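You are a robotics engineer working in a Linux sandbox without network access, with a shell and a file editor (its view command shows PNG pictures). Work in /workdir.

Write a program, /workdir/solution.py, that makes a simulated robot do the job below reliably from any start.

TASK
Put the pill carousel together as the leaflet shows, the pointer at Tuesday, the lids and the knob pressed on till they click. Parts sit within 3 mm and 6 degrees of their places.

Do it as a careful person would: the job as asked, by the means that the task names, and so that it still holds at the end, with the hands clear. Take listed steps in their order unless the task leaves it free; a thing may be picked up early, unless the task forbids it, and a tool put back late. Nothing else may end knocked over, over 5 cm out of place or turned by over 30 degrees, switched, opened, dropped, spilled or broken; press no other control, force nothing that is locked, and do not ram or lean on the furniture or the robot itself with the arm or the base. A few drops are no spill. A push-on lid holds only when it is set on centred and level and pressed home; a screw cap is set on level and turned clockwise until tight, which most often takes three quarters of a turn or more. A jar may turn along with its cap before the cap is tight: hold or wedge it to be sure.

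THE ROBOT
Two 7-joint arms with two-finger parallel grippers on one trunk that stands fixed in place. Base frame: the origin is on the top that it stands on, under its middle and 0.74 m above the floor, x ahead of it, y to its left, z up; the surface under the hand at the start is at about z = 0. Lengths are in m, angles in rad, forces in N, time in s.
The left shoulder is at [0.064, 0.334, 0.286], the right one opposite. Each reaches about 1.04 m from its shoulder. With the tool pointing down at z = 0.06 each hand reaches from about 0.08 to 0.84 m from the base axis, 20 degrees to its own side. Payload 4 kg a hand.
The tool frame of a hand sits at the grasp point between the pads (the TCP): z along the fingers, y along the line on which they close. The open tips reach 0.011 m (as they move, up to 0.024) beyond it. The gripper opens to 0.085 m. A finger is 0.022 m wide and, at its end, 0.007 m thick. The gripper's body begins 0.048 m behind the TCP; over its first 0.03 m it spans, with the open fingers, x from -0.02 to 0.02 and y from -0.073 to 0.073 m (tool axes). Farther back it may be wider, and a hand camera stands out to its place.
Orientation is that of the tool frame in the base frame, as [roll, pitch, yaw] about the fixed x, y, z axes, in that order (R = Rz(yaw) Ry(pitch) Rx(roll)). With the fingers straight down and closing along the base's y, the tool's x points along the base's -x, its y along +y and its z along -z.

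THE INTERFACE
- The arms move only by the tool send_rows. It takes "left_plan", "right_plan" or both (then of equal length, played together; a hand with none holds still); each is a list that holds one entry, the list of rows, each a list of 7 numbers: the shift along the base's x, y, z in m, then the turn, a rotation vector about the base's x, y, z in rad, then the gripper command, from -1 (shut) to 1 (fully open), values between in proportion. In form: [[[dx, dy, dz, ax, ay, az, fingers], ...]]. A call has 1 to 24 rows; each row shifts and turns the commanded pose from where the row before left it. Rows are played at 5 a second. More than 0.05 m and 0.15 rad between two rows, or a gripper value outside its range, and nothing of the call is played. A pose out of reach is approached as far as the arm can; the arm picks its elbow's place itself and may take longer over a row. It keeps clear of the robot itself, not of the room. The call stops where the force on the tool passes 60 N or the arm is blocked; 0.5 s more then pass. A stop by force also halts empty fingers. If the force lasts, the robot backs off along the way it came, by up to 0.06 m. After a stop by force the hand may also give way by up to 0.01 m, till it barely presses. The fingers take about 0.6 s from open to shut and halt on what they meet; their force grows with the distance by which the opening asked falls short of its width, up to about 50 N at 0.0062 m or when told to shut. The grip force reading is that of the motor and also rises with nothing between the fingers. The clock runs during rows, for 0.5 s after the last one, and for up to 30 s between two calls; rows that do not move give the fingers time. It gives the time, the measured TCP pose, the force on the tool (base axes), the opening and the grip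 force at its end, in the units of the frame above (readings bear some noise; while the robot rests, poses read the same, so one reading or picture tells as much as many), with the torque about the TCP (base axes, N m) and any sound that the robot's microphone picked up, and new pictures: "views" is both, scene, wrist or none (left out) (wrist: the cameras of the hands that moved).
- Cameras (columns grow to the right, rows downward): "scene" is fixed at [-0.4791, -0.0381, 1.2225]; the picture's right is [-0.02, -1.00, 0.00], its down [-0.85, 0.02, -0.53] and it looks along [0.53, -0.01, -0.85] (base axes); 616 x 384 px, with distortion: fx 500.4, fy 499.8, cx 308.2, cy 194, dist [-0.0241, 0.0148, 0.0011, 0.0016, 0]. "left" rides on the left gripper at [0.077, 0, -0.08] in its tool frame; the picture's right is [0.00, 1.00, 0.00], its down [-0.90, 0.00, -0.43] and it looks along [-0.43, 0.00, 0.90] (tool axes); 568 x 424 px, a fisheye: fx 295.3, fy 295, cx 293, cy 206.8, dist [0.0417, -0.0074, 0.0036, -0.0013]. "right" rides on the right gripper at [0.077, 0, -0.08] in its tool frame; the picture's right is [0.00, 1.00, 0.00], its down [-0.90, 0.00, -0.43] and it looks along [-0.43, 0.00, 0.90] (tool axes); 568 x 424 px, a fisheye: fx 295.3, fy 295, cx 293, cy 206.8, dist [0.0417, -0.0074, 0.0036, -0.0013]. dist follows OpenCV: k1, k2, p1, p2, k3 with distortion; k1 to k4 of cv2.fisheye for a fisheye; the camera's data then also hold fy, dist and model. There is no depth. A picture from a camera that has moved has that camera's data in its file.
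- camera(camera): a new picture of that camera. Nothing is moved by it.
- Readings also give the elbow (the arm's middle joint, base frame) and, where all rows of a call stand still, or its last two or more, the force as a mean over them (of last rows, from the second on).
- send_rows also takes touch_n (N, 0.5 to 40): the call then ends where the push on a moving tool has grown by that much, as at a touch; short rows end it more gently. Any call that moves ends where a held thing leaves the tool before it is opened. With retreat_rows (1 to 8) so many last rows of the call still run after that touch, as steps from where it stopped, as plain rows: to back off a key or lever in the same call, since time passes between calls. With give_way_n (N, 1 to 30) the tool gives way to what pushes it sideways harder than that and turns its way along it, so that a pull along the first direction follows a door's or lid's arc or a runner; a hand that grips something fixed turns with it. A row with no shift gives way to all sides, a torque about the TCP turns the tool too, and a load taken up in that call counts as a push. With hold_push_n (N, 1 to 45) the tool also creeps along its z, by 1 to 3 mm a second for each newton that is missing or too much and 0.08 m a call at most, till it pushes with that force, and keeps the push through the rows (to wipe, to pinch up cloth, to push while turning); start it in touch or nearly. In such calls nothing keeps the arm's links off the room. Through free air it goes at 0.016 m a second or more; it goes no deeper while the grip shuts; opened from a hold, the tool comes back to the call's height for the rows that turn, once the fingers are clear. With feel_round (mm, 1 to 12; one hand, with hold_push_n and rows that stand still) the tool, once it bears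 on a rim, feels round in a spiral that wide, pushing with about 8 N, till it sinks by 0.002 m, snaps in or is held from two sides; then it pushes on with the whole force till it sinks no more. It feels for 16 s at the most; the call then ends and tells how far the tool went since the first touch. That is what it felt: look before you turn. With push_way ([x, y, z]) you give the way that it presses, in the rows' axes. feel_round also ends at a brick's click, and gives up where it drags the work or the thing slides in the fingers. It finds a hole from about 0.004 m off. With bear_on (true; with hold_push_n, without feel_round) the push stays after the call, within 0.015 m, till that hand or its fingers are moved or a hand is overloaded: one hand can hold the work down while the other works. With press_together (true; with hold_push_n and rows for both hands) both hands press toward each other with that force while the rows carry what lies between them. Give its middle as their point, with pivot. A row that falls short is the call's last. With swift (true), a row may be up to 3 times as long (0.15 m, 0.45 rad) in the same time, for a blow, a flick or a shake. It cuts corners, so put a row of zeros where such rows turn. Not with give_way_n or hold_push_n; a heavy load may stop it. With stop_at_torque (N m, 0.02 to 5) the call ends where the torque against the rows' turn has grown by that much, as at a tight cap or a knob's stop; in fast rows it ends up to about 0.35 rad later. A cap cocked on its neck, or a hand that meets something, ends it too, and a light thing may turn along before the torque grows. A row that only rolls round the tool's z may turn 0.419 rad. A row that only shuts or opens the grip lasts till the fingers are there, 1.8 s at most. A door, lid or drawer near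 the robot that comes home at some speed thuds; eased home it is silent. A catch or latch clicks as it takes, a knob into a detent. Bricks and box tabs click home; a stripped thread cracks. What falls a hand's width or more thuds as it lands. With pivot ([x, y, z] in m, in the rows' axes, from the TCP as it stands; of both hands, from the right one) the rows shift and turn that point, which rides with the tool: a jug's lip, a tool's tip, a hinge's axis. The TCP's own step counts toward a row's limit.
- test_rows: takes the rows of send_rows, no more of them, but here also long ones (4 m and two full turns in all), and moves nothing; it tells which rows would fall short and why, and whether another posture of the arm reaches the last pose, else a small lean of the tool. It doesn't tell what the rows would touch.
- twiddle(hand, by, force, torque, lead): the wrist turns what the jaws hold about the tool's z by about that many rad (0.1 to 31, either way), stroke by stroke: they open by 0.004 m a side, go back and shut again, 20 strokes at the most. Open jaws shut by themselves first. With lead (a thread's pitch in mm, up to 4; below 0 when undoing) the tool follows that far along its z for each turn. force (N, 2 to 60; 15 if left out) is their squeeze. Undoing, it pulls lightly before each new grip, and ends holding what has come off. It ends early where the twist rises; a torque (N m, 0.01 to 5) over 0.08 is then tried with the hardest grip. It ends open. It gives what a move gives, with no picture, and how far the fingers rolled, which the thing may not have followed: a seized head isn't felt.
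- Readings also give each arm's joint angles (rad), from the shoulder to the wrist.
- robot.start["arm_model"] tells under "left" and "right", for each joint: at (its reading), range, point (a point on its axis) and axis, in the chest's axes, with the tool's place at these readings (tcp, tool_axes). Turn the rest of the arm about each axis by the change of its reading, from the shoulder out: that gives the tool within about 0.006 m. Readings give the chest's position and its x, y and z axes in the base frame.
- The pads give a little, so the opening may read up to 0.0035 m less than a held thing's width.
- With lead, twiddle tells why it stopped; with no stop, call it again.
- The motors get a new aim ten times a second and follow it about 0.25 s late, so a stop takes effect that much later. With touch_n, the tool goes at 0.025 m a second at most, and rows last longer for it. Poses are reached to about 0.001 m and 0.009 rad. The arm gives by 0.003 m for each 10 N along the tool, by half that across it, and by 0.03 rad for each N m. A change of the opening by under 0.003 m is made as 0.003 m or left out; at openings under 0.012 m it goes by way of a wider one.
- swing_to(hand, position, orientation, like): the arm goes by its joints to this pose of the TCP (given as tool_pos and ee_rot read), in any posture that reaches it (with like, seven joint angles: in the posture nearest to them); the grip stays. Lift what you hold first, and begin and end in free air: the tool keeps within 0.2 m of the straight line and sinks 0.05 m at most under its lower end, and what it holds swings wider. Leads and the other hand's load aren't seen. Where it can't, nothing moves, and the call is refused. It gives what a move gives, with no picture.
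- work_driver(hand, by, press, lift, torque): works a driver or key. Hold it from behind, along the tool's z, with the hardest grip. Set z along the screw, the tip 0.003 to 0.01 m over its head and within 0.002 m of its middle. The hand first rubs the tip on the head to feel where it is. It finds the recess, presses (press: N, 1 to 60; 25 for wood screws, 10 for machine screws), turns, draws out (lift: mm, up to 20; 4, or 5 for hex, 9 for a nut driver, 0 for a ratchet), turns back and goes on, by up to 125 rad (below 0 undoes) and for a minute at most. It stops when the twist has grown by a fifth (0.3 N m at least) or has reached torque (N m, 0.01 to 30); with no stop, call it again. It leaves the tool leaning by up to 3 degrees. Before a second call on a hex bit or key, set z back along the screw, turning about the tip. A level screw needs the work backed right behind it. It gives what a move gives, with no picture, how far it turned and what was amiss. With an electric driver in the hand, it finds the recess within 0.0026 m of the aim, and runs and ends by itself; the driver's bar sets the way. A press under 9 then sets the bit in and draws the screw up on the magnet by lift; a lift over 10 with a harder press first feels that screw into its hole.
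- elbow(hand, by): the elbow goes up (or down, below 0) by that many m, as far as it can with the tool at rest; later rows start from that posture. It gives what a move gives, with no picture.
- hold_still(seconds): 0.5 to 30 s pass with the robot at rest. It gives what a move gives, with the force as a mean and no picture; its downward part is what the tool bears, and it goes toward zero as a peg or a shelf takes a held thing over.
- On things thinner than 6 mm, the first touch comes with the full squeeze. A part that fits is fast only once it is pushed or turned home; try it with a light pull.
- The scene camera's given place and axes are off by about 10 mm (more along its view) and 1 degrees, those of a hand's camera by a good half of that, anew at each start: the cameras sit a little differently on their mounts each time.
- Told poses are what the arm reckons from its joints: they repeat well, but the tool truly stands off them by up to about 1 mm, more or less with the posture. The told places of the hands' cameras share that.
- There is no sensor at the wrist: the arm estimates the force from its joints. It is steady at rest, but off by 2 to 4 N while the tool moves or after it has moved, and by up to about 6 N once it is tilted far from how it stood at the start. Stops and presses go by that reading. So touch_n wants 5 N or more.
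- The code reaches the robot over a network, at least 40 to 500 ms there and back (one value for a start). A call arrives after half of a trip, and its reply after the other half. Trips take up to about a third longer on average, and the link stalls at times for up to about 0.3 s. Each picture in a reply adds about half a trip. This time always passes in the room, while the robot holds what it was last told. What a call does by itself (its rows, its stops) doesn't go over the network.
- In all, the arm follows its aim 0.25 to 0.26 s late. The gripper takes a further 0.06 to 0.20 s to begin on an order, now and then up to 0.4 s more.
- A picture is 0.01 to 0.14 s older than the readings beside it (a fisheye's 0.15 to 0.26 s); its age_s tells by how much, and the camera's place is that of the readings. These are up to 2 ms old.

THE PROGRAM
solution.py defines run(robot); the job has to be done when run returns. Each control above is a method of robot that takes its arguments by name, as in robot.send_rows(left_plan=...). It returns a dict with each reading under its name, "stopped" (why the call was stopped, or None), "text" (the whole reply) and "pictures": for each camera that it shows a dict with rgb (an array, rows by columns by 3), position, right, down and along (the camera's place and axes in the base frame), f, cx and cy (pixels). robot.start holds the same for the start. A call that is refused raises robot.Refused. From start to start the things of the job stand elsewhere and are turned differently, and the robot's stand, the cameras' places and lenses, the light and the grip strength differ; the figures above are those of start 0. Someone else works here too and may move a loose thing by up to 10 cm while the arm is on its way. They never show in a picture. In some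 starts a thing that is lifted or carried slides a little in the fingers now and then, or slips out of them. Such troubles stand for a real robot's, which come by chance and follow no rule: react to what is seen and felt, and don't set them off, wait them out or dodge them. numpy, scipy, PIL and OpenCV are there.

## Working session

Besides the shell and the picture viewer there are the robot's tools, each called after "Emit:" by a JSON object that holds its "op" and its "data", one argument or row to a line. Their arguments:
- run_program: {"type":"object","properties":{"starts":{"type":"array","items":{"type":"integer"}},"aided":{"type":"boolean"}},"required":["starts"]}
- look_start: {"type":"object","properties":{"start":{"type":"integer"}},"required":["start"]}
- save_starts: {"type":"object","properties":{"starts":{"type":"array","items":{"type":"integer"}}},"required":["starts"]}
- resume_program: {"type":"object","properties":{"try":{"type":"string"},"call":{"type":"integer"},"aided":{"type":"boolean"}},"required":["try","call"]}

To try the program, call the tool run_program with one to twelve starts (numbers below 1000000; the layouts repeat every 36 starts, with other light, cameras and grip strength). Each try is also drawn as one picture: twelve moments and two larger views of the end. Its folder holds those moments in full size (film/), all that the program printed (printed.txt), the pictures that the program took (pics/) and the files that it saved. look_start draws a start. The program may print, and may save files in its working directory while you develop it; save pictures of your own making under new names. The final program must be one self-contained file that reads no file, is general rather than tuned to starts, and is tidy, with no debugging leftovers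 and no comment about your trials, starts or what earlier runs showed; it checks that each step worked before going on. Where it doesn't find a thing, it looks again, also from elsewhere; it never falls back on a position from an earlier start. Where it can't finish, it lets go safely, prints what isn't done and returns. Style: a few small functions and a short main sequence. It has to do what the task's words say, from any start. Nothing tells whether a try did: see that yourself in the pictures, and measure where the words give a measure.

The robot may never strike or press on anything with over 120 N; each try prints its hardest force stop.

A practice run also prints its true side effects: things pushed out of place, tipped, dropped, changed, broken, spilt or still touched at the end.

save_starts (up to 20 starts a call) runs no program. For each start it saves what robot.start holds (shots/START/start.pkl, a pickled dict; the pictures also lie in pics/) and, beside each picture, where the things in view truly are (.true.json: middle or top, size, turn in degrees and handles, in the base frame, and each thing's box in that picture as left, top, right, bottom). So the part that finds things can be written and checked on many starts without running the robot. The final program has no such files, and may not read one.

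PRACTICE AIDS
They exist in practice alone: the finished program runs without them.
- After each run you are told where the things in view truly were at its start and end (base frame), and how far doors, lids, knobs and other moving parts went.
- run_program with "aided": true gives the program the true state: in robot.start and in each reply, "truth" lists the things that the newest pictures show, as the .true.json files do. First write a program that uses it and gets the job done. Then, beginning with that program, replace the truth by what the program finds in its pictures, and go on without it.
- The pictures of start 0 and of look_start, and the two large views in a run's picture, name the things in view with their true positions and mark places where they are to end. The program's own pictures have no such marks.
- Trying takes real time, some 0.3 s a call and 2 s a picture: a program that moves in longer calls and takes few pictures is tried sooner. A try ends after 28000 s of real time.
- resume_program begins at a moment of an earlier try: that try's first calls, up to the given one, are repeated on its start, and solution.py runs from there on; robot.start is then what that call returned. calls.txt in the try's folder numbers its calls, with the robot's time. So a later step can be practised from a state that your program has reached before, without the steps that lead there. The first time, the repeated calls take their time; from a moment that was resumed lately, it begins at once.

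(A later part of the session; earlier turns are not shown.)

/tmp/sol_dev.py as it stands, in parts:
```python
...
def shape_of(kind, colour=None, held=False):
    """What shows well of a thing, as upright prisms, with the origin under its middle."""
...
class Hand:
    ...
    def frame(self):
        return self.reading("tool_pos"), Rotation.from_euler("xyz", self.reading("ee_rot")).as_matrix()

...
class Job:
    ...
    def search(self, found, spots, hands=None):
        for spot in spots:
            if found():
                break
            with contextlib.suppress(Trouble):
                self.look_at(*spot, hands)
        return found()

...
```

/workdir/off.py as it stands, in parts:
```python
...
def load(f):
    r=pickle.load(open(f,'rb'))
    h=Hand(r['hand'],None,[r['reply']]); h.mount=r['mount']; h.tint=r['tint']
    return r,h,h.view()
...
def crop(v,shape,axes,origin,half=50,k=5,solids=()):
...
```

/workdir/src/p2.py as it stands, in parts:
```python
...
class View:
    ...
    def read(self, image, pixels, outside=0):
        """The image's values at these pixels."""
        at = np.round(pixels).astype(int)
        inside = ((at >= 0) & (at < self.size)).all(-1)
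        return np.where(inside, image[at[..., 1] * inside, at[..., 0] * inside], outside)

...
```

Emit:
{"op": "run_program", "data": {
  "starts": [7,5],
  "aided": true
}}

```text
start 7: the program ran to its end; ended at 953 s after 644 calls; force stops 0; side effects: none; picture: runs/009_start7/film.png
truly, at the start (base frame, m): carousel base middle [0.225, 0.04, 0.04], turned 72.0 degrees; red pill pot middle [0.442, 0.334, 0.021], turned 92.0 degrees; orange pill pot middle [0.367, 0.476, 0.021], turned -104.0 degrees; yellow pill pot middle [0.218, 0.398, 0.021], turned -156.0 degrees; green pill pot middle [0.408, 0.051, 0.021], turned -110.0 degrees; blue pill pot middle [0.373, 0.356, 0.021], turned 117.0 degrees; purple pill pot middle [0.414, 0.158, 0.021], turned 161.0 degrees; pink pill pot middle [0.343, 0.265, 0.021], turned -177.0 degrees; grey column middle [0.144, 0.244, 0.023], turned -33.0 degrees; black pointer middle [0.401, -0.363, 0.005], turned 152.0 degrees; red lid middle [0.091, -0.228, 0.006], turned -124.0 degrees; orange lid middle [0.439, -0.232, 0.006], turned -8.0 degrees; yellow lid middle [0.322, -0.208, 0.006], turned -92.0 degrees; green lid middle [0.318, -0.363, 0.006], turned 161.0 degrees; blue lid middle [0.195, -0.162, 0.006], turned -151.0 degrees; purple lid middle [0.317, -0.291, 0.006], turned -104.0 degrees
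truly, at the end (base frame, m): carousel base middle [0.247, 0.045, 0.04], turned 76.0 degrees; red pill pot middle [0.249, 0.11, 0.037], turned 34.0 degrees; orange pill pot middle [0.299, 0.085, 0.037], turned 168.0 degrees; yellow pill pot middle [0.311, 0.029, 0.037], turned 162.0 degrees; green pill pot middle [0.274, -0.015, 0.037], turned -82.0 degrees; blue pill pot middle [0.217, -0.015, 0.037], turned 110.0 degrees; purple pill pot middle [0.182, 0.031, 0.037], turned 88.0 degrees; grey column middle [0.247, 0.045, 0.039], turned -43.0 degrees; black pointer middle [0.262, 0.041, 0.067], turned 77.0 degrees; red lid middle [0.249, 0.11, 0.056], turned -168.0 degrees; orange lid middle [0.299, 0.085, 0.056], turned 82.0 degrees; yellow lid middle [0.311, 0.029, 0.056], turned -2.0 degrees; green lid middle [0.274, -0.015, 0.056], turned -109.0 degrees; blue lid middle [0.217, -0.015, 0.056], turned -91.0 degrees; purple lid middle [0.182, 0.031, 0.056], turned -104.0 degrees; pink lid middle [0.196, 0.087, 0.056], turned -162.0 degrees
.6, 0.3, 25.2, 0]
[583 873s] base [0.247  0.0442 0.0001 6.0358] 0.4252
[584 873s] go right 0.372 [0.2046 0.0867 0.2864 5.4978 0.2   ]
[585 876s] base [ 0.2467  0.045  -0.0008  6.0353] 0.6359
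[586 876s] go right 1.371 [0.2127 0.0537 0.1214 6.0327 0.002 ]
[587 878s] load [ 0.193   0.9689 24.8255] [-0.1297  1.1745 24.6765] [-0.0035  0.0008] 0.7183 [15.7, 0.6, 25.3, 0]
[587 878s] base [0.2471 0.0441 0.0002 6.0368] 0.4176
[588 878s] go right 0.1762 [0.1876 0.045  0.2864 0.     0.2   ]
[589 880s] base [ 0.2466  0.0449 -0.0009  6.0346] 0.5492
black pointer: the base cannot be measured
[591 881s] go right 0.5106 [ 0.3607 -0.119   0.0947  5.7596  0.002 ]
[597 889s] go right 0.7461 [ 0.3604 -0.1192  0.0954  9.2536  0.    ]
[599 896s] measure [ 0.3614 -0.1203] [ 0.3613 -0.1196  5.7387] 0.8065 ([0.375, -0.127, 0.005], [0.0, 0.009], 59.0, 0)
[601 899s] width 0.0297 18.4 [-0.0509 -0.1079  0.8849]
[603 900s] go right 3.0806 [0.2814 0.0491 0.1215 3.2629 0.004 ]
[604 902s] load [-0.1366  0.     26.2991] [-0.9701 -0.231  25.928 ] [-0.0032  0.0419] 0.6271 [-15.4, -5.1, 26.7, 1]
[604 902s] base [ 0.2463  0.0439 -0.      6.0382] 0.5783
[608 907s] lined up 2 [-0.0576  0.069   2.6684]
[609 910s] touch [ 0.4424  0.369  -0.1316] [ 1.4 -0.5  1. ]
[611 912s] seat [0.2463 0.0439 0.062 ] ([0.262, 0.041, 0.067], [0.062, 0.071], 77.0, 0) False
[611 912s] ===== knob white
[614 916s] go left 0.2926 [0.4299 0.2715 0.1013 0.2618 0.    ]
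[615 919s] measure [0.431  0.2719] [0.4313 0.2727 0.    ] 0.8542 None
[617 922s] width 0.0315 18.0 [-0.2463  0.1623  0.0086]
[619 923s] go left 0.5005 [0.216  0.0614 0.1273 5.7596 0.    ]
[620 926s] load [ 0.1959  0.     31.2999] [ 0.8298 -0.0489 30.975 ] [0.0042 0.    ] 0.7222 None
[620 926s] base [0.248  0.0449 0.0001 6.0441] 0.4427
[621 926s] go left 0.0263 [0.2046 0.0856 0.2864 5.4978 0.2   ]
[622 928s] base [ 0.2477  0.0451 -0.0013  6.0374] 0.6114
[623 928s] go left 0.4341 [0.2229 0.0698 0.1273 5.4978 0.    ]
[624 930s] load [ 0.8298 -0.0489 30.975 ] [ 1.0366 -0.2596 30.6602] [ 0.006 -0.   ] 0.7778 None
[624 930s] base [0.2479 0.0446 0.     6.0414] 0.5061
[630 936s] lined up 4 [-0.2156 -0.3107  0.1398]
[631 938s] touch [ 0.1844 -0.7107  2.1398] [-0.4 -0.2  1.8]
[636 944s] top 1.8473
[637 946s] !! None ['heard: snap']
[637 946s] press 24 0.5473 [-2.9  3.7 23.1] True
[638 946s] seat [0.2479 0.0446 0.071 ] None True
[639 946s] go left 0.9092 [ 0.2676  0.0249  0.1936  5.4978 -0.25  ]
[640 948s] base [ 0.2474  0.0452 -0.0002  6.0402] 0.5989
real 1382 cpu 29

start 5: the program ran to its end; ended at 657 s after 436 calls; force stops 0; side effects: none; picture: runs/009_start5/film.png
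truly, at the start (base frame, m): carousel base middle [0.3, 0.02, 0.04], turned -90.0 degrees; red pill pot middle [0.092, 0.185, 0.021], turned 152.0 degrees; orange pill pot middle [0.359, 0.347, 0.021], turned 162.0 degrees; yellow pill pot middle [0.456, 0.099, 0.021], turned -159.0 degrees; green pill pot middle [0.402, 0.178, 0.021], turned 161.0 degrees; blue pill pot middle [0.244, 0.295, 0.021], turned -79.0 degrees; purple pill pot middle [0.311, 0.269, 0.021], turned -45.0 degrees; pink pill pot middle [0.173, 0.248, 0.021], turned -149.0 degrees; grey column middle [0.337, 0.169, 0.023], turned -33.0 degrees; black pointer middle [0.453, -0.382, 0.005], turned -159.0 degrees; red lid middle [0.242, -0.31, 0.006], turned 101.0 degrees; orange lid middle [0.417, -0.199, 0.006], turned 19.0 degrees; yellow lid middle [0.313, -0.155, 0.006], turned 139.0 degrees; green lid middle [0.464, -0.281, 0.006], turned -169.0 degrees; blue lid middle [0.227, -0.148, 0.006], turned 34.0 degrees; purple lid middle [0.353, -0.271, 0.006], turned -77.0 degrees
truly, at the end (base frame, m): carousel base middle [0.294, 0.02, 0.04], turned -89.0 degrees; red pill pot middle [0.31, -0.044, 0.037], turned 122.0 degrees; orange pill pot middle [0.254, -0.032, 0.037], turned 134.0 degrees; yellow pill pot middle [0.228, 0.02, 0.037], turned -145.0 degrees; green pill pot middle [0.252, 0.072, 0.037], turned 178.0 degrees; blue pill pot middle [0.308, 0.085, 0.037], turned -33.0 degrees; purple pill pot middle [0.353, 0.05, 0.037], turned -74.0 degrees; pink pill pot middle [0.355, -0.007, 0.037], turned -149.0 degrees; grey column middle [0.294, 0.021, 0.039], turned -30.0 degrees; black pointer middle [0.278, 0.02, 0.067], turned -89.0 degrees; red lid middle [0.31, -0.044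, 0.056], turned 115.0 degrees; orange lid middle [0.254, -0.032, 0.056], turned 63.0 degrees; yellow lid middle [0.228, 0.02, 0.056], turned 93.0 degrees; green lid middle [0.252, 0.072, 0.056], turned -108.0 degrees; blue lid middle [0.308, 0.085, 0.056], turned 19.0 degrees; purple lid middle [0.353, 0.05, 0.056], turned -32.0 degrees
s] measure [0.3909 0.4106] [ 0.3911  0.4106 -0.    ] 1.0 None
[386 598s] width 0.0315 21.2 [-0.0819 -0.201  -0.1914]
[388 599s] go left 0.5383 [ 0.2585  0.0202  0.1273  0.     -0.007 ]
[389 603s] load [ 0.4327 -0.     31.0974] [ 2.8335  0.8311 29.8547] [0.0071 0.    ] 0.8056 None
[389 603s] base [ 0.2955  0.0207 -0.0001  3.1657] 0.4894
[390 603s] go left 0.0262 [0.2363 0.0354 0.2864 6.0214 0.2   ]
[391 605s] base [ 0.2946  0.0206 -0.0014  3.1602] 0.743
[392 605s] go left 0.4364 [ 0.2597  0.0206  0.1273  0.     -0.007 ]
[393 607s] load [ 2.8335  0.8311 29.8547] [ 3.0388  1.0923 29.2647] [0.0039 0.    ] 0.8889 None
[393 607s] base [0.2953 0.0204 0.0001 3.1654] 0.4985
[394 607s] go left 0.0252 [0.2376 0.0359 0.2864 6.0214 0.2   ]
[395 609s] base [ 0.2949  0.0208 -0.0011  3.161 ] 0.672
[396 609s] go left 0.4363 [ 0.26    0.0208  0.1273  0.     -0.007 ]
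[397 611s] load [ 3.0388  1.0923 29.2647] [ 3.5657  0.7753 29.1855] [0.0022 0.    ] 0.8649 None
[397 611s] base [ 0.2956  0.0203 -0.0001  3.1633] 0.4671
[398 611s] go left 0.026 [0.2378 0.0361 0.2864 6.0214 0.2   ]
[399 613s] base [ 0.2951  0.0208 -0.001   3.1626] 0.6973
[400 613s] go left 0.4369 [ 0.2602  0.0208  0.1273  0.     -0.007 ]
[401 615s] load [ 3.5657  0.7753 29.1855] [ 3.5354  1.0855 29.6831] [0.0001 0.    ] 0.8333 None
[401 615s] base [ 0.2955  0.0204 -0.0004  3.1651] 0.5
[401 615s] base [ 0.2959  0.0201 -0.0006  3.1517] 0.4375
[402 615s] go left 0.0253 [0.238  0.0361 0.2864 6.0214 0.2   ]
[403 617s] base [ 0.2948  0.0206 -0.0007  3.1632] 0.7243
white knob: the base cannot be measured
[405 618s] go left 0.3516 [ 0.1177 -0.0574  0.0997  5.7596 -0.007 ]
[411 626s] go left 0.0002 [ 0.1202 -0.06    0.1013  5.7596  0.    ]
[412 628s] measure [ 0.1183 -0.0579] [ 0.1189 -0.0577 -0.    ] 0.9583 None
[414 631s] width 0.0319 16.8 [0.7019 0.7142 0.2086]
[416 632s] go left 0.4636 [0.2597 0.0206 0.1273 0.     0.005 ]
[417 634s] load [-0.4146  0.     31.5032] [ 1.2827  0.6264 30.3544] [0.0033 0.    ] 0.8378 None
[417 634s] base [ 0.2953  0.0203 -0.0002  3.1635] 0.5206
[421 638s] lined up 2 [ 0.3623 -0.0431  3.0523]
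[422 640s] touch [ 1.1623 -0.6431  2.6523] [-1.3  1.1  1.1]
[427 647s] top 1.8473
[428 648s] press 24 1.5473 [-5.   2.6 23.6] False
[429 650s] !! None ['heard: snap']
[429 650s] press 35 0.4473 [-6.1  5.2 36. ] True
[430 651s] seat [0.2953 0.0203 0.071 ] None True
[431 651s] go left 0.926 [ 0.3221  0.0275  0.1936  0.2618 -0.25  ]
[432 652s] base [ 0.2954  0.0203 -0.      3.1639] 0.5571
real 954 cpu 14
```

```bash
cd /workdir
cat > sumlog.py <<'EOF'
import sys,re
for run in sys.argv[1:]:
    print('##',run)
    for l in open(run+'/printed.txt'):
        l=re.sub(r' +',' ',l.rstrip())
        if re.search(r'\] (go|base|lined up|top|width|seat|press 24 .*True)',l) or "heard: snap" in l: continue
        l=re.sub(r'(\d\.\d\d?)\d+(?=[ \]])',lambda m:m.group(0) if 'measure' in l or 'calib' in l else m.group(1),l)
        print(l[:200])
EOF
python3 sumlog.py runs/009_start5 | grep -v '=====' | awk '!(/load/ && p ~ /load/) {print} {p=$0}'
```

```text
## runs/009_start5
[12 20s] calibrate left [-0.0001 -0.003 -0.0076 -0.0009 -0.0122 0.0062 0.3012 0.02 3.1469] 0.9025 ([0.3, 0.02, 0.04], [0.0, 0.081], -90.0, 0)
[26 47s] calibrate right [-0.0033 -0.0046 -0.009 0.003 -0.0069 0.0067 0.2996 0.0198 3.142 ] 0.9044 ([0.3, 0.02, 0.04], [0.0, 0.081], -90.0, 0)
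[30 53s] things [('black', 'pointer', [0.352, 0.19], np.float64(0.4))] missing []
[32 58s] measure [0.3366 0.1677] [ 0.3362 0.1686 -0. ] 0.6466 ([0.337, 0.169, 0.023], [0.0, 0.046], -33.0, 0)
[37 64s] load [ 0.29 -0. 46.99] [ 0.29 0.42 46.18] [-0.01 0. ] 0.92 [1.2, -0.1, 47.1, 0]
[43 75s] touch [0.21 0.11 0.71] [0. 0.4 0. ]
[47 80s] measure [0.4016 0.1802] [ 0.4017 0.1775 -0. ] 0.5795 ([0.402, 0.178, 0.021], [0.0, 0.042], 161.0, 0)
[52 86s] load [ 0.03 0. 43.09] [-3.17 0.56 45.34] [-0.00 0. ] 0.70 [0.1, -0.1, 43.5, 0]
[56 92s] touch [-1.00 0.99 -1.94] [-2.5 1. 1.1]
[60 97s] measure [0.4548 0.1001] [0.4551 0.0991 0. ] 0.7727 ([0.456, 0.099, 0.021], [0.0, 0.042], -159.0, 0)
yellow pot: the fingers missed it
[68 108s] measure [0.4112 0.174 ] [0.4107 0.1739 0. ] 0.6705 ([0.411, 0.174, 0.021], [0.0, 0.042], -159.0, 0)
[73 116s] load [ 0.07 -0. 43.00] [-2.60 0.39 44.77] [-0.00 -0. ] 0.97 [-0.1, 0.3, 43.5, 0]
[80 124s] touch [-0.66 -0.91 -1.87 ] [-1.4 -1.6 0.5]
[86 135s] measure [0.3607 0.3462] [ 0.3608 0.3476 -0. ] 0.75 ([0.359, 0.347, 0.021], [0.0, 0.042], 162.0, 0)
[90 139s] test left hand would fall short: row 9, 10, 11, 12 (row 9: joint 1 at its end (1 is at the shoulder); short by 0.02 m and 0.03 rad; another posture of the arm reaches the last pose)
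[91 139s] test left hand would fall short: row 11, 12, 13, 14, 15 (row 11: joint 1 at its end (1 is at the shoulder); short by 0.03 m and 0.03 rad; another posture of the arm reaches the last pose)
[93 146s] load [ 0.45 0. 42.69] [-1.48 1.86 43.53] [-0.01 0. ] 0.85 [-0.6, -0.3, 42.9, 0]
[98 153s] touch [-0.46 -1.00 -0.83] [-1.9 -0.9 9.5]
[104 166s] measure [0.0912 0.1839] [ 0.0911 0.1852 -0. ] 0.5909 ([0.092, 0.185, 0.021], [0.0, 0.042], 152.0, 0)
[109 173s] load [-0.09 -0. 43.10] [-2.43 0.40 44.81] [-0.00 -0. ] 0.82 [-0.1, 0.5, 43.4, 0]
[113 179s] touch [ 0.10 -0.90 -1.71] [-1.5 0.2 0.4]
[117 184s] measure [0.1729 0.2465] [0.1742 0.2447 0. ] 0.6818 ([0.173, 0.248, 0.021], [0.0, 0.042], -149.0, 0)
[122 193s] load [-8.03 -0. 41.17] [-9.81 0.10 36.26] [-0.20 -0. ] 0.78 [-5.7, -0.0, 42.1, 0]
[128 200s] touch [-0.57 -0.33 13.11] [ 1.3 -0.3 -0.8]
[129 207s] !! stopped in row 4 (right hand): it sank and bears again, or is held from two sides; the commanded pose is now the measured one ['the right tool went since the first touch: [-0.001, -0.002
[129 207s] feel [-1.77 -2.83 6.41] [-0.2 -0.5 1.5] ['the right tool went since the first touch: [-0.001, -0.0023, -0.00]']
[132 210s] load [-9.81 0.10 36.26] [-10.04 -0.13 36.05] [ 0.00 -0. ] 0.90 [-12.2, 0.1, 44.1, 11]
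[139 218s] touch [ 0.25 -0.37 12.48] [1.1 0.5 0.1]
[140 222s] !! stopped in row 4 (right hand): it sank and bears again, or is held from two sides; the commanded pose is now the measured one ['the right tool went since the first touch: [-0.0003, -0.00
[140 222s] feel [-0.44 -2.17 5.08] [0.7 0.3 0.9] ['the right tool went since the first touch: [-0.0003, -0.0014, -0.00]']
[143 225s] load [-10.04 -0.13 36.05] [-10.68 -0.20 36.19] [-0.01 0. ] 0.93 [-12.0, 0.5, 42.0, 8]
[148 230s] touch [ 0.52 -0.10 12.45] [1.7 0.3 0.2]
[149 235s] !! stopped in row 4 (right hand): it sank and bears again, or is held from two sides; the commanded pose is now the measured one ['the right tool went since the first touch: [-0.0004, -0.00
[149 235s] feel [-0.07 -2.30 4.25] [ 0.6 -1.4 1.7] ['the right tool went since the first touch: [-0.0004, -0.0025, -0.00]']
[153 240s] measure [0.312 0.2669] [0.3109 0.2687 0. ] 0.5341 ([0.311, 0.269, 0.021], [0.0, 0.042], -45.0, 0)
[158 247s] load [-0.10 -0. 43.19] [-0.57 0.14 43.10] [-0.00 -0. ] 0.39 [-0.1, 0.5, 42.8, 0]
[162 253s] touch [-0.10 -0.08 -0.39] [-0.5 0.2 -0.6]
[166 258s] measure [0.2447 0.2938] [ 0.2436 0.2946 -0. ] 0.6932 ([0.244, 0.295, 0.021], [0.0, 0.042], -79.0, 0)
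[171 265s] load [ 0.58 -0. 42.80] [-3.68 -0.29 35.82] [-0.36 -0. ] 0.88 [0.7, 0.3, 42.6, 0]
[176 271s] touch [ 0.9 -1.40 13.12] [ 1.2 -0.5 -0.8]
[177 285s] !! stopped in row 4 (right hand): it sank and bears again, or is held from two sides; the commanded pose is now the measured one ['the right tool went since the first touch: [-0.0026, -0.00
[177 285s] feel [-1.7 -7.40 9.42] [ 0.2 0.5 -0.2] ['the right tool went since the first touch: [-0.0026, -0.0058, -0.00]']
[180 288s] load [-3.68 -0.29 35.82] [ 5.24 -0.88 37.42] [0.27 0. ] 0.80 [-7.3, -0.7, 47.0, 31]
[186 296s] touch [-0.40 -0.28 7.48] [-0.3 -0.8 -1.1]
[187 313s] feel [3.89 0.21 5.28] [4.2 3.5 6. ] ['the right tool went since the first touch: [0.0041, 0.0002, -0.00]']
[190 316s] load [ 5.24 -0.88 37.42] [ 0.35 -1.12 36.94] [-0.16 0. ] 0.81 [0.5, -0.3, 42.6, 7]
[197 324s] touch [ 0.44 -0.31 10.38] [ 0.1 -1.6 -0.2]
[198 340s] !! stopped in row 4 (right hand): it sank and bears again, or is held from two sides; the commanded pose is now the measured one ['the right tool went since the first touch: [-0.0078, 0.000
[198 340s] feel [-7.25 -0.01 7.48] [ 1.4 0. -0.4] ['the right tool went since the first touch: [-0.0078, 0.0004, -0.00]']
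blue pot: it does not go in
[208 351s] measure [0.1736 0.182 ] [0.1714 0.1813 0. ] 0.5682 ([0.173, 0.182, 0.021], [0.0, 0.042], -18.0, 0)
[213 357s] load [ 0.02 0. 42.39] [-3.38 -0.70 43.63] [-0.00 -0. ] 0.70 [-1.8, -0.7, 42.4, 0]
[220 366s] touch [ 1.14 -0.44 -1.03 ] [ 3.2 -0.4 0.4]
[224 372s] measure [ 0.4638 -0.2813] [ 0.4634 -0.281 0. ] 0.9483 ([0.464, -0.281, 0.006], [0.0, 0.012], -169.0, 0)
[229 380s] load [ 0.09 -0. 24.30] [ 0.53 -0.34 23.72] [-0.00 0. ] 0.97 [0.2, -0.2, 24.0, 0]
[233 385s] touch [0.56 1.44 1.67] [ 1.8 -0.6 1.7]
[239 393s] press 24 0.64 [-1.9 -4. 24.1] False
[240 394s] press 35 -0.45 [-0.6 -6.1 35.6] True
[243 398s] measure [ 0.3129 -0.1559] [ 0.3126 -0.1556 -0. ] 1.0 ([0.313, -0.155, 0.006], [0.0, 0.012], 139.0, 0)
[248 405s] load [-0.07 0. 24.09] [-0.06 -0.28 23.37] [0.00 0. ] 1.0 [-0.4, 0.6, 23.6, 0]
[255 413s] touch [0.21 0.33 1.62] [0. 0.4 0.9]
[264 424s] measure [ 0.4162 -0.1998] [ 0.4162 -0.1995 -0. ] 0.9483 ([0.417, -0.199, 0.006], [0.0, 0.012], 19.0, 0)
[269 431s] load [-0.19 0. 23.70] [-0.46 -0.20 23.63] [-0.00 -0. ] 1.0 [0.4, 0.8, 24.0, 0]
[274 438s] touch [-0.15 0.07 1.17] [-0.1 -1. 0.1]
[286 458s] measure [ 0.2411 -0.3099] [ 0.2425 -0.3096 -0. ] 0.9138 ([0.242, -0.31, 0.006], [0.0, 0.012], 101.0, 0)
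[291 465s] load [-0.60 -0. 23.40] [-0.05 1.22 23.16] [-0.00 0. ] 0.97 [-1.0, -0.0, 23.2, 0]
[295 470s] touch [ 0.08 -1.29 1.33] [ 0.2 -1.3 2.9]
[306 485s] measure [ 0.3282 -0.4463] [ 0.3284 -0.4461 0. ] 0.7069 None
[311 492s] load [ 0.90 -0. 23.89] [ 0.10 -0.36 23.87] [-0.00 0. ] 1.0 None
[315 498s] touch [0.51 0.33 1.22 ] [ 1.9 -1. 0.2]
[324 509s] measure [ 0.3526 -0.2718] [ 0.3523 -0.2717 0. ] 0.7759 ([0.353, -0.271, 0.006], [0.0, 0.012], -77.0, 0)
[329 516s] load [-1.17 -0. 24.50] [-1.15 -0.02 24.56] [-0.00 -0. ] 0.91 [-0.3, 0.2, 24.6, 0]
[333 522s] touch [-0.03 0.55 1.24 ] [ 2. -0.1 0. ]
[344 540s] measure [ 0.2291 -0.1488] [ 0.2283 -0.1478 0. ] 0.8448 ([0.227, -0.148, 0.006], [0.0, 0.012], 34.0, 0)
[349 546s] load [ 0.55 0. 24.60] [-0.85 0.52 24.31] [-0.00 -0. ] 1.0 [-2.3, -0.4, 25.0, 0]
[355 554s] touch [ 0.99 -0.25 1.48] [-0.6 -1.9 3.3]
[366 569s] measure [ 0.4594 -0.3979] [ 0.4585 -0.3978 1.9387] 0.7849 ([0.453, -0.382, 0.005], [0.0, 0.009], -159.0, 0)
[371 577s] load [ 0.40 -0. 25.90] [ 1.90 -0.56 24.50] [-0.00 -0.02] 0.69 [16.6, -3.9, 26.2, 1]
[378 586s] touch [-0.18 -0.14 1.39] [ 0.5 0.8 -0.6]
[384 595s] measure [0.3909 0.4106] [ 0.3911 0.4106 -0. ] 1.0 None
[389 603s] load [ 0.43 -0. 31.09] [ 2.83 0.83 29.85] [0.00 0. ] 0.80 None
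white knob: the base cannot be measured
[412 628s] measure [ 0.1183 -0.0579] [ 0.1189 -0.0577 -0. ] 0.9583 None
[417 634s] load [-0.41 0. 31.50] [ 1.28 0.62 30.35] [0.00 0. ] 0.83 None
[422 640s] touch [ 1.16 -0.64 2.65] [-1.3 1.1 1.1]
[428 648s] press 24 1.54 [-5. 2.6 23.6] False
[429 650s] press 35 0.44 [-6.1 5.2 36. ] True
real 954 cpu 14
```

View /workdir/runs/009_start5/film.png

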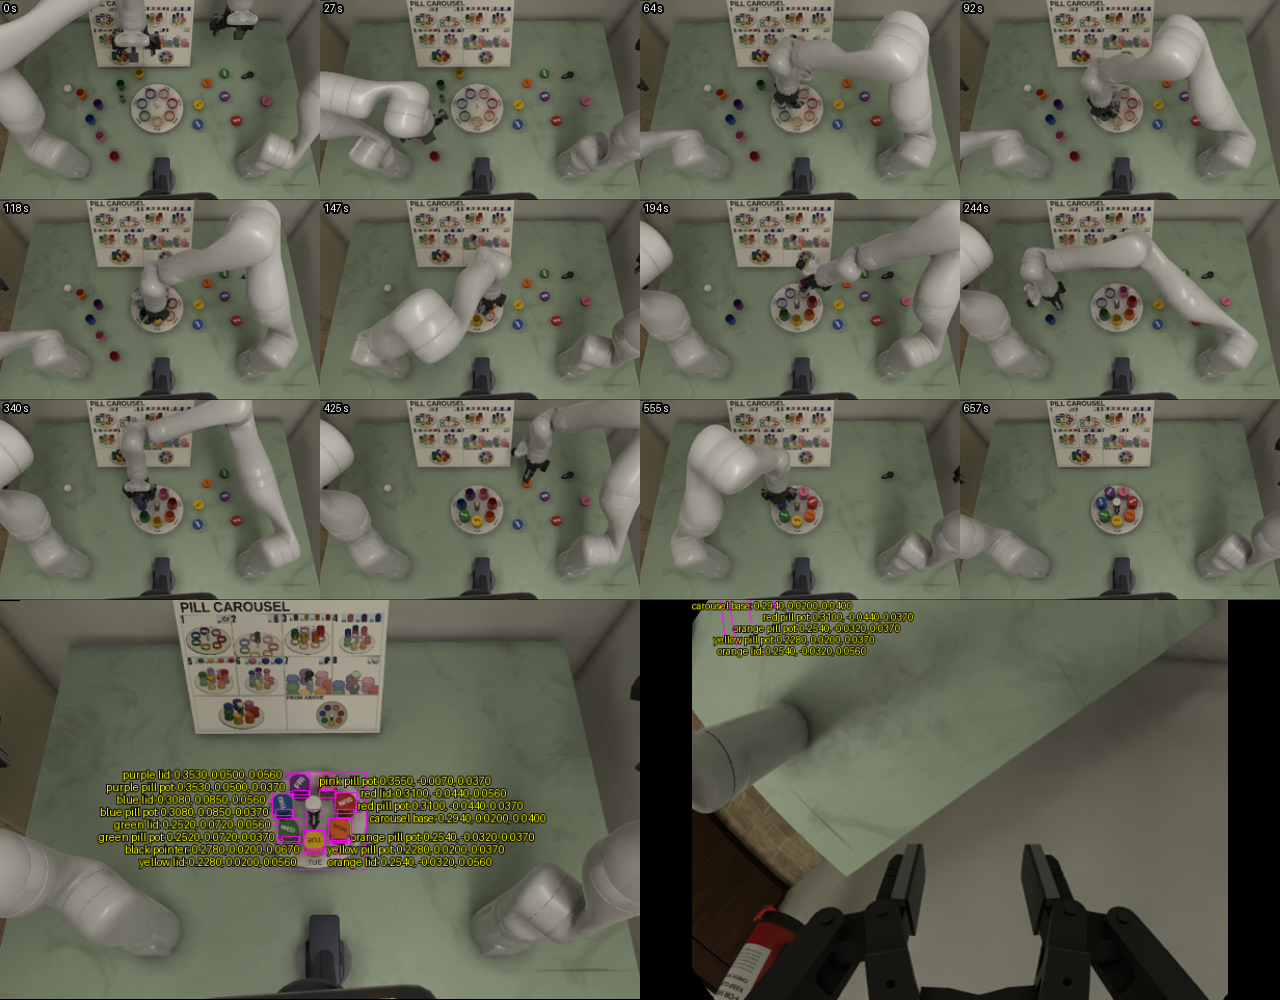

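```bash
cd /workdir && cat >> off.py <<'EOF'
def truth(r,kind,colour):
    return ([t for t in r['reply'].get('truth',[]) if t['name'].replace('pill ','')==f"{colour} {kind}"]+[None])[0]
def held(pattern,kind):
    for f in sorted(glob.glob(pattern+'/view*.pkl')):
        r=pickle.load(open(f,'rb'))
        if r['load'] and r['load']['kind']==kind and r['reply'][r['hand']+'_tool_pos'][2]<.17: yield f
EOF
cat > t11.py <<'EOF'
exec(open('off.py').read())
ims=[]; done=set()
for f in held('runs/009*','pot'):
    r,h,v=load(f); L=r['load']; tcp,axes=h.frame(); t=truth(r,'pot',L['colour'])
    if (f[:16],L['colour']) in done or t['tilt']: continue
    done.add((f[:16],L['colour']))
    ims.append(crop(v,shape_of('pot',L['colour']),np.eye(3),np.r_[t['centre'][:2],t['foot_top_z'][0]],half=80,k=2))
print(len(ims)); ims+= [ims[0]*0]*5
cv2.imwrite('v/a.png',np.vstack([np.hstack(ims[i:i+5]) for i in (0,5,10)]))
EOF
python3 t11.py
```

```text
14
```

View /workdir/v/a.png

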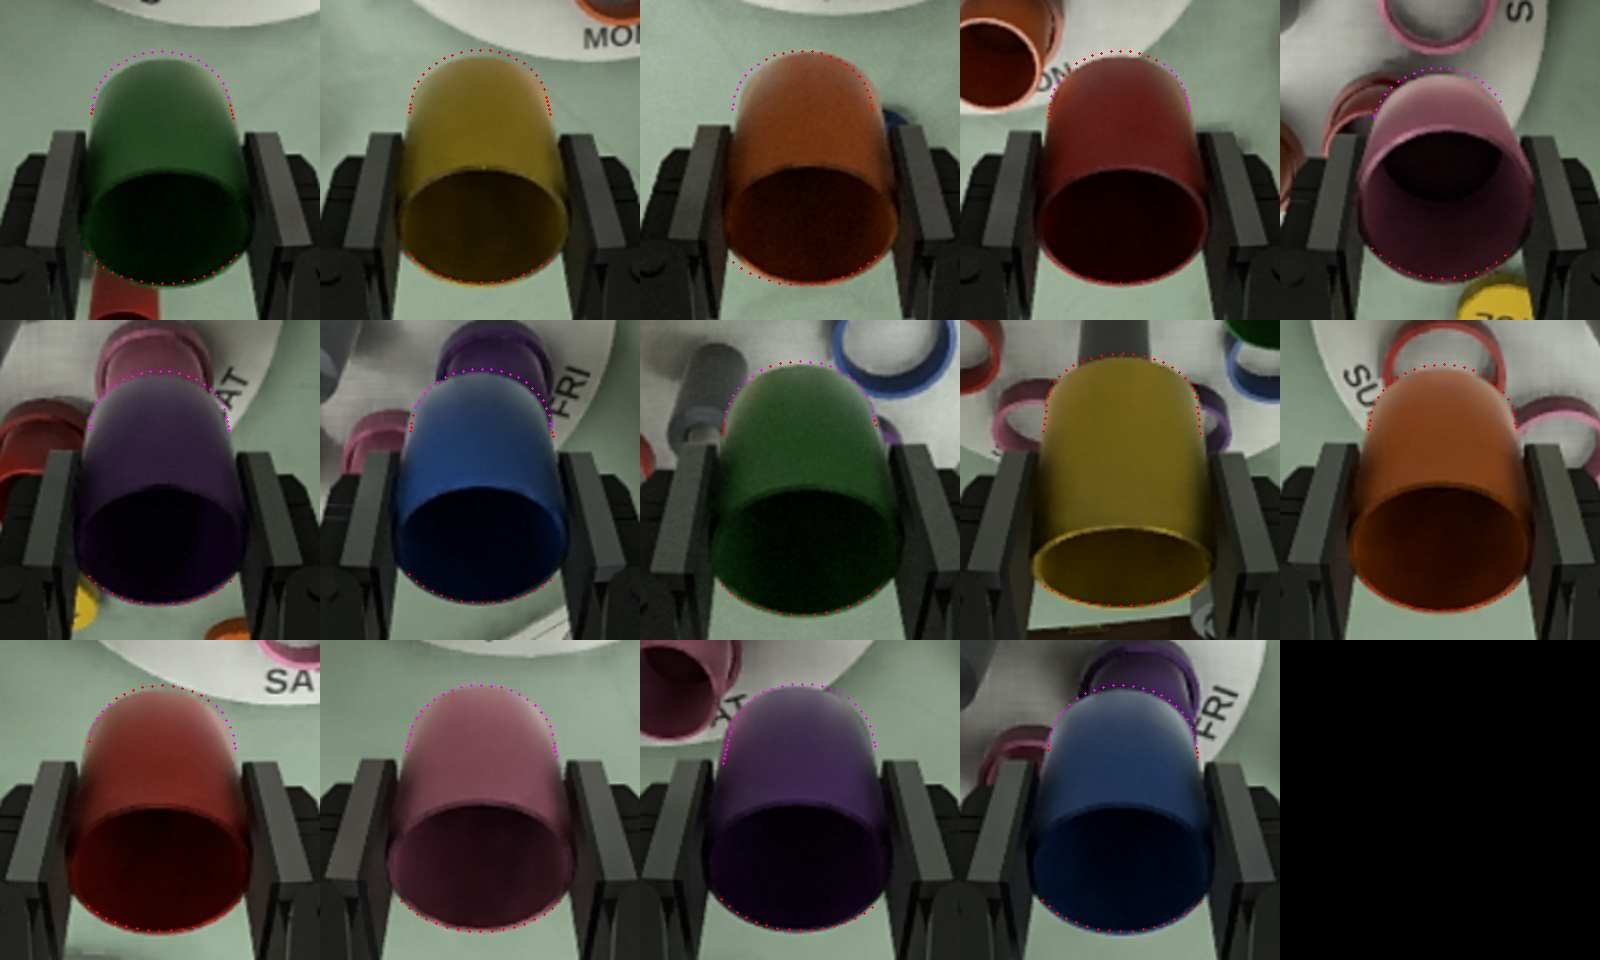

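```bash
cd /workdir && python3 sumlog.py runs/009_start7 | grep -v -E 'measure|press' | awk '!(/load/ && p ~ /load/) {print} {p=$0}' | cut -c1-120 | head -100
```

```text
## runs/009_start7
[12 20s] calibrate left [-0.0005 0.0008 -0.0004 0.0084 -0.0129 0.0127 0.2264 0.0398 5.9795] 0.8663 ([0.225, 0.04, 0.04],
[26 45s] calibrate right [-0.004 -0.0016 0.0026 0.0061 0.0045 0.0036 0.2254 0.0395 5.9753] 0.8665 ([0.225, 0.04, 0.04], 
[30 52s] things [('black', 'pointer', [0.141, 0.29], np.float64(0.2))] missing [('lid', 'purple')]
[30 52s] ===== column grey
[37 62s] load [ 9.13 -0. 43.66] [ 9.06 0.72 43.04] [-0.00 -0. ] 0.81 [8.5, 0.1, 43.6, 0]
[42 72s] touch [-0.68 0.04 0.61] [ 0.6 0.3 -0.2]
[44 74s] ===== pot green
[51 83s] load [ 0.18 -0. 43.00] [-7.04 0.59 42.41] [-0.24 0. ] 0.63 [-0.4, 0.5, 43.1, 0]
[55 88s] touch [-0.23 -0.06 9.32] [1.4 0.3 2. ]
[56 101s] feel [-2.13 3.83 2.92] [-0.3 -0.5 0.7] ['the right tool went since the first touch: [-0.0014, 0.0033, -0.00]']
[58 104s] ===== pot yellow
[66 116s] test left hand would fall short: row 10, 11, 12, 13 (row 10: joint 1 at its end (1 is at the shoulder); short 
[67 116s] test left hand would fall short: row 11, 12, 13, 14 (row 11: joint 1 at its end (1 is at the shoulder); short 
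[68 116s] test left hand would fall short: row 12, 13, 14, 15, 16, 17 (row 12: joint 1 at its end (1 is at the shoulder)
[70 123s] load [ 8.26 -0. 41.83] [ 6.68 -0.02 42.72] [ 0.00 -0. ] 0.93 [7.7, -0.2, 42.1, 0]
[76 130s] touch [-1.82 0.19 -0.37] [-3.3 0. 1.8]
[78 133s] ===== pot orange
[85 144s] load [ 0.08 -0. 43.09] [-1.64 -0.31 44.18] [-0.00 -0. ] 0.93 [-0.1, 0.3, 43.2, 0]
[89 150s] touch [-0.64 0.25 -1.07] [-1.3 -0.4 0.7]
[91 153s] ===== pot red
[98 163s] load [ 0.28 -0. 42.79] [-3.40 -0.88 44.12] [-0.00 -0. ] 0.71 [-1.4, -0.1, 43.4, 0]
[105 171s] touch [ 0.14 -0.67 10.67] [-0.8 0.3 2. ]
[106 176s] feel [-2.05 0.52 -1.62] [-0.9 0.4 1.1] ['the left tool went since the first touch: [-0.0025, 0.0014, -0.01]']
[108 178s] ===== pot pink
[115 188s] load [ 0.62 -0. 42.59] [-0.39 -0.24 42.22] [0.00 0. ] 0.38 [-1.4, -0.1, 42.4, 0]
[122 196s] touch [ 0.59 -0.56 -0.09] [ 0.8 -1.1 1.1]
[124 198s] ===== pot purple
[131 208s] load [ 0.19 -0. 42.50] [-1.29 -0.30 42.32] [-0.00 -0. ] 0.36 [-1.4, 0.6, 42.6, 0]
[135 214s] touch [-0.65 -0.52 -0.00] [-0.7 0. 0.6]
[137 217s] ===== pot blue
[144 228s] load [ 0.13 -0. 42.70] [-5.28 -0.12 35.81] [-0.35 -0. ] 0.8 [-1.3, -0.1, 43.2, 0]
[149 235s] touch [ 0.13 -0.05 15.12] [0.2 0.8 0. ]
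[150 250s] feel [2.93 0.94 9.62] [-0.6 0.2 5.3] ['the left tool went since the first touch: [0.0038, 0.0016, -0.00]']
[153 254s] load [-5.28 -0.12 35.81] [-5.22 0.07 35.15] [0.00 0. ] 0.87 [-11.7, 0.0, 46.1, 21]
[158 259s] touch [-0.71 -0.27 13.66] [ 0.6 -0.1 2.1]
[159 270s] feel [-0.71 0.52 7.26] [0.5 0.1 1.1] ['the left tool went since the first touch: [0.0002, 0.0009, -0.00]']
[162 273s] load [-5.22 0.07 35.15] [-8.63 -0.01 32.73] [-0.12 -0. ] 0.90 [-10.5, -0.3, 42.1, 10]
[166 278s] touch [ 0.06 -0.42 15.49] [0.7 0.4 0. ]
[167 292s] feel [-3.23 5.27 5.99] [-0.4 -0.4 1.9] ['the left tool went since the first touch: [-0.0029, 0.0058, -0.00]']
blue pot: it does not go in
[182 312s] load [-0.23 -0. 42.10] [-0.95 -0.09 37.98 ] [-0.30 0. ] 0.83 [3.1, -0.3, 41.9, 0]
[189 320s] touch [-1.05 -0.37 11.14] [-2.2 -0.7 1.8]
[190 331s] feel [4.24 6.42 7.74] [-4.8 -0.5 11.9] ['the left tool went since the first touch: [0.0054, 0.0066, -0.00]']
[193 334s] load [-0.95 -0.09 37.98 ] [-0.00 -0.37 35.67] [-0.00 0. ] 0.71 [-5.2, -0.1, 44.8, 19]
[200 342s] touch [-0.03 -0.30 13.92] [-0.2 -0.6 1.5]
[201 358s] feel [-0.53 3.69 7.72] [0.6 0.5 1. ] ['the left tool went since the first touch: [-0.0006, 0.0037, -0.00]']
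[204 361s] load [-0.00 -0.37 35.67] [-2.35 0.20 35.66] [-0.04 -0. ] 0.83 [-4.3, 0.6, 42.6, 12]
[208 366s] touch [-0.19 0.01 13.12] [-0.4 -2.1 1.4]
[209 369s] feel [-3.39 0.51 7.42] [ 0.7 -0.7 1.3] ['the left tool went since the first touch: [-0.003, 0.0004, -0.00]']
blue pot: it does not go in
[224 388s] load [ 0.47 -0. 42.70] [-7.53 -0.30 41.74] [-0.24 -0. ] 0.55 [-2.0, -0.3, 42.8, 0]
[231 396s] touch [-0.09 0.04 9.48] [ 0.7 -0.9 -0.8]
[232 404s] feel [-0.69 -4.45 2.88] [0.2 0.1 0.7] ['the left tool went since the first touch: [-0.0005, -0.0043, -0.00]']
[234 407s] ===== lid green
[243 423s] load [-0.10 -0. 24.29] [-0.27 0.81 23.38] [ 0.00 -0. ] 0.88 [-0.2, 0.3, 24.1, 0]
[247 428s] touch [-0.07 0.18 2.41] [-0.5 0.5 2. ]
[255 438s] ===== lid yellow
[262 448s] load [-0.32 0. 24.09] [-1.29 0.51 23.22] [0.00 0. ] 0.97 [-1.2, -0.2, 23.7, 0]
[266 453s] touch [0.46 0.67 2.17] [ 0.4 -0.6 1.7]
[273 462s] ===== lid orange
[280 473s] load [-0.37 0. 24.20] [-1.01 0.01 23.99] [-0.00 -0. ] 0.97 [-0.6, -0.7, 24.2, 1]
[284 478s] touch [-0.20 0.65 1.50] [0.7 0.4 0.8]
[291 487s] ===== lid red
[300 507s] load [ 3.55 0. 26.43] [ 2.88 0.26 25.97] [-0.00 0. ] 1.0 [1.9, 0.5, 26.4, 0]
[388 620s] touch [ 0.36 -0.29 1.75] [-0.9 0. 1.6]
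[396 630s] ===== lid pink
[403 641s] load [ 0.86 0. 24.69] [ 0.18 -0.82 24.34] [ 0.00 -0. ] 0.85 None
[407 646s] touch [-0.22 0.14 1.55] [-0.6 -1.4 2.4]
[414 655s] ===== lid purple
[421 666s] load [ 0.27 -0. 23.59] [ 0.08 -0.99 23.30] [-0.00 -0. ] 0.81 [1.2, 0.0, 23.1, 0]
[428 673s] touch [0.43 0.00 1.69] [-0.7 0.7 1.5]
[435 682s] ===== lid blue
[442 691s] load [-0.23 0. 24.10] [ 1.07 -0.30 24.03] [-0.00 -0. ] 0.96 [1.0, 0.0, 24.8, 1]
[446 696s] touch [ 0.38 -0.17 11.37] [-0.6 -0.9 1.4]
[447 703s] feel [-0.21 -0.87 1.27] [ 0. -0.4 2.7] ['the left tool went since the first touch: [-0.0008, -0.0006, -0.00]'
[454 712s] ===== pointer black
[463 727s] load [-0.71 0. 26.09] [ 2.09 0.81 24.32] [ 0.00 -0.0 ] 0.68 [15.5, -6.0, 26.3, 0]
[609 910s] touch [ 0.44 0.36 -0.13] [ 1.4 -0.5 1. ]
[611 912s] ===== knob white
[620 926s] load [ 0.19 0. 31.29] [ 0.82 -0.04 30.97 ] [0.00 0. ] 0.72 None
[631 938s] touch [ 0.18 -0.71 2.13] [-0.4 -0.2 1.8]
real 1382 cpu 29
```

```bash
cd /workdir && grep -B1 -A2 "joint 1" runs/009_start7/printed.txt | cut -c1-150 | head -12; grep -h "fall short" runs/009*/printed.txt | sed 's/.*test //; s/row [0-9, ]*//g; s/short by.*rad//' | sort | uniq -c; python3 - <<'EOF'
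import pickle,glob,numpy as np
d=pickle.load(open('/workdir/shots/7/start.pkl','rb'))
for s in ('left','right'):
    m=d['arm_model'][s]; print(s, m.keys() if isinstance(m,dict) else type(m))
    js=m['joints'] if 'joints' in m else m
    print([ (j['range']) for j in js] if isinstance(js,list) else js)
for f in sorted(glob.glob('/workdir/runs/009_start7/view0[0-9]*l.pkl'))[:22]:
    r=pickle.load(open(f,'rb'))['reply']; p=r['left_tool_pos']; print(f[-8:-4],np.round(p,2),round(np.arctan2(p[1]-.33,p[0]-.06),2),r['left_joint angles'])
EOF
```

```text
[64 115s] width 0.0357 18.2 [0.0796 0.1714 0.1762]
[66 116s] test left hand would fall short: row 10, 11, 12, 13 (row 10: joint 1 at its end (1 is at the shoulder); short by 0.031 m and 0.052 rad; anot
[67 116s] test left hand would fall short: row 11, 12, 13, 14 (row 11: joint 1 at its end (1 is at the shoulder); short by 0.035 m and 0.052 rad; anot
[68 116s] test left hand would fall short: row 12, 13, 14, 15, 16, 17 (row 12: joint 1 at its end (1 is at the shoulder); short by 0.017 m and 0.035 r
[69 116s] go left 1.3347 [ 0.2596  0.0275  0.1382  6.0214 -0.302 ]
[70 123s] load [ 8.2628 -0.     41.8356] [ 6.6805 -0.0257 42.7232] [ 0.0021 -0.    ] 0.9362 [7.7, -0.2, 42.1, 0]
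      5 left hand would fall short: (: joint 1 at its end (1 is at the shoulder); ; another posture of the arm reaches the last pose)
left dict_keys(['at', 'range', 'point', 'axis', 'slides', 'tcp', 'tool_axes'])
{'at': [-0.00925, 0.26424, -0.56112, 1.47568, 0.14085, 1.44199, 2.58675], 'range': [[-3.05433, 3.05433], [-2.19911, 2.19911], [-3.05433, 3.05433], [0.03491, 2.53073], [-3.05433, 3.05433], [-2.04204, 2.04204], [-3.05433, 3.05433]], 'point': [[0.06, 0.33, -0.1283], [0.0599, 0.3354, 0.0], [0.1148, 0.3423, 0.2031], [0.1665, 0.3373, 0.4071], [0.3391, 0.2231, 0.3812], [0.4283, 0.1677, 0.3676], [0.4283, 0.1676, 0.2002]], 'axis': [[0.0, 0.0, -1.0], [-0.0093, 1.0, 0.0], [0.2611, 0.0024, 0.9653], [0.5058, 0.8514, -0.1389], [0.8433, -0.5219, -0.1284], [0.5263, 0.8503, 0.0003], [0.0002, 0.0002, -1.0]], 'slides': [False, False, False, False, False, False, False], 'tcp': [0.4283, 0.1676, 0.0581], 'tool_axes': [[-1.0, -0.0006, -0.0002], [-0.0006, 1.0, 0.0002], [0.0002, 0.0002, -1.0]]}
right dict_keys(['at', 'range', 'point', 'axis', 'slides', 'tcp', 'tool_axes'])
{'at': [-0.52011, 0.57875, -1.20236, 1.49994, 0.54192, 1.43222, 2.43997], 'range': [[-3.05433, 3.05433], [-2.19911, 2.19911], [-3.05433, 3.05433], [0.03491, 2.53073], [-3.05433, 3.05433], [-2.04204, 2.04204], [-3.05433, 3.05433]], 'point': [[0.06, -0.33, -0.1283], [0.0573, -0.3347, 0.0], [0.154, -0.3974, 0.1761], [0.2507, -0.4501, 0.3555], [0.4053, -0.3125, 0.3301], [0.4854, -0.2447, 0.3156], [0.4855, -0.2446, 0.1481]], 'axis': [[0.0, 0.0, 1.0], [0.4969, 0.8678, 0.0], [-0.4747, 0.2718, -0.8371], [-0.4987, 0.7007, 0.5103], [-0.757, -0.6388, 0.1373], [-0.645, 0.7642, -0.0007], [-0.0011, -0.0001, 1.0]], 'slides': [False, False, False, False, False, False, False], 'tcp': [0.4856, -0.2445, 0.0061], 'tool_axes': [[-1.0, 0.0006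, -0.0011], [0.0006, 1.0, 0.0001], [0.0011, 0.0001, -1.0]]}
000l [0.43 0.17 0.34] -0.42 [-0.009, 0.264, -0.56, 1.475, 0.141, 1.442, 2.587]
004l [0.35 0.06 0.29] -0.75 [0.215, 0.342, -0.538, 1.585, -0.017, 1.323, 1.887]
006l [ 0.26 -0.    0.19] -1.02 [0.548, 0.405, -0.632, 1.852, 0.284, 0.974, 1.84]
008l [0.19 0.05 0.13] -1.14 [0.878, 0.326, -0.316, 2.189, 0.162, 0.648, 0.527]
010l [0.21 0.08 0.12] -1.05 [1.089, 0.262, 0.058, 2.269, -0.031, 0.607, -0.742]
012l [0.26 0.02 0.19] -1.0 [1.353, 0.309, 0.452, 1.93, -0.162, 0.944, -2.136]
014l [0.44 0.3  0.29] -0.07 [0.822, 0.293, 0.803, 1.677, -0.019, 1.312, -1.864]
016l [0.13 0.17 0.29] -1.17 [1.632, -0.255, 0.11, 2.161, 0.208, 1.335, -2.114]
062l [0.24 0.41 0.11] 0.43 [1.714, -0.871, 1.689, 2.337, 0.775, 1.148, -1.108]
070l [0.26 0.03 0.14] -0.99 [1.466, 0.679, 0.967, 1.841, -0.656, 1.288, 0.044]
080l [0.37 0.48 0.11] 0.45 [0.419, 0.691, 1.297, 2.166, -0.848, 0.963, 0.337]
085l [0.25 0.1  0.14] -0.88 [1.756, 0.431, 1.164, 2.227, -0.555, 0.824, 0.291]
093l [0.44 0.33 0.11] 0.01 [0.745, 0.689, 1.145, 2.03, -0.789, 0.956, 0.562]
098l [0.21 0.13 0.14] -0.93 [1.939, 0.272, 1.222, 2.384, -0.398, 0.7, 0.365]
```

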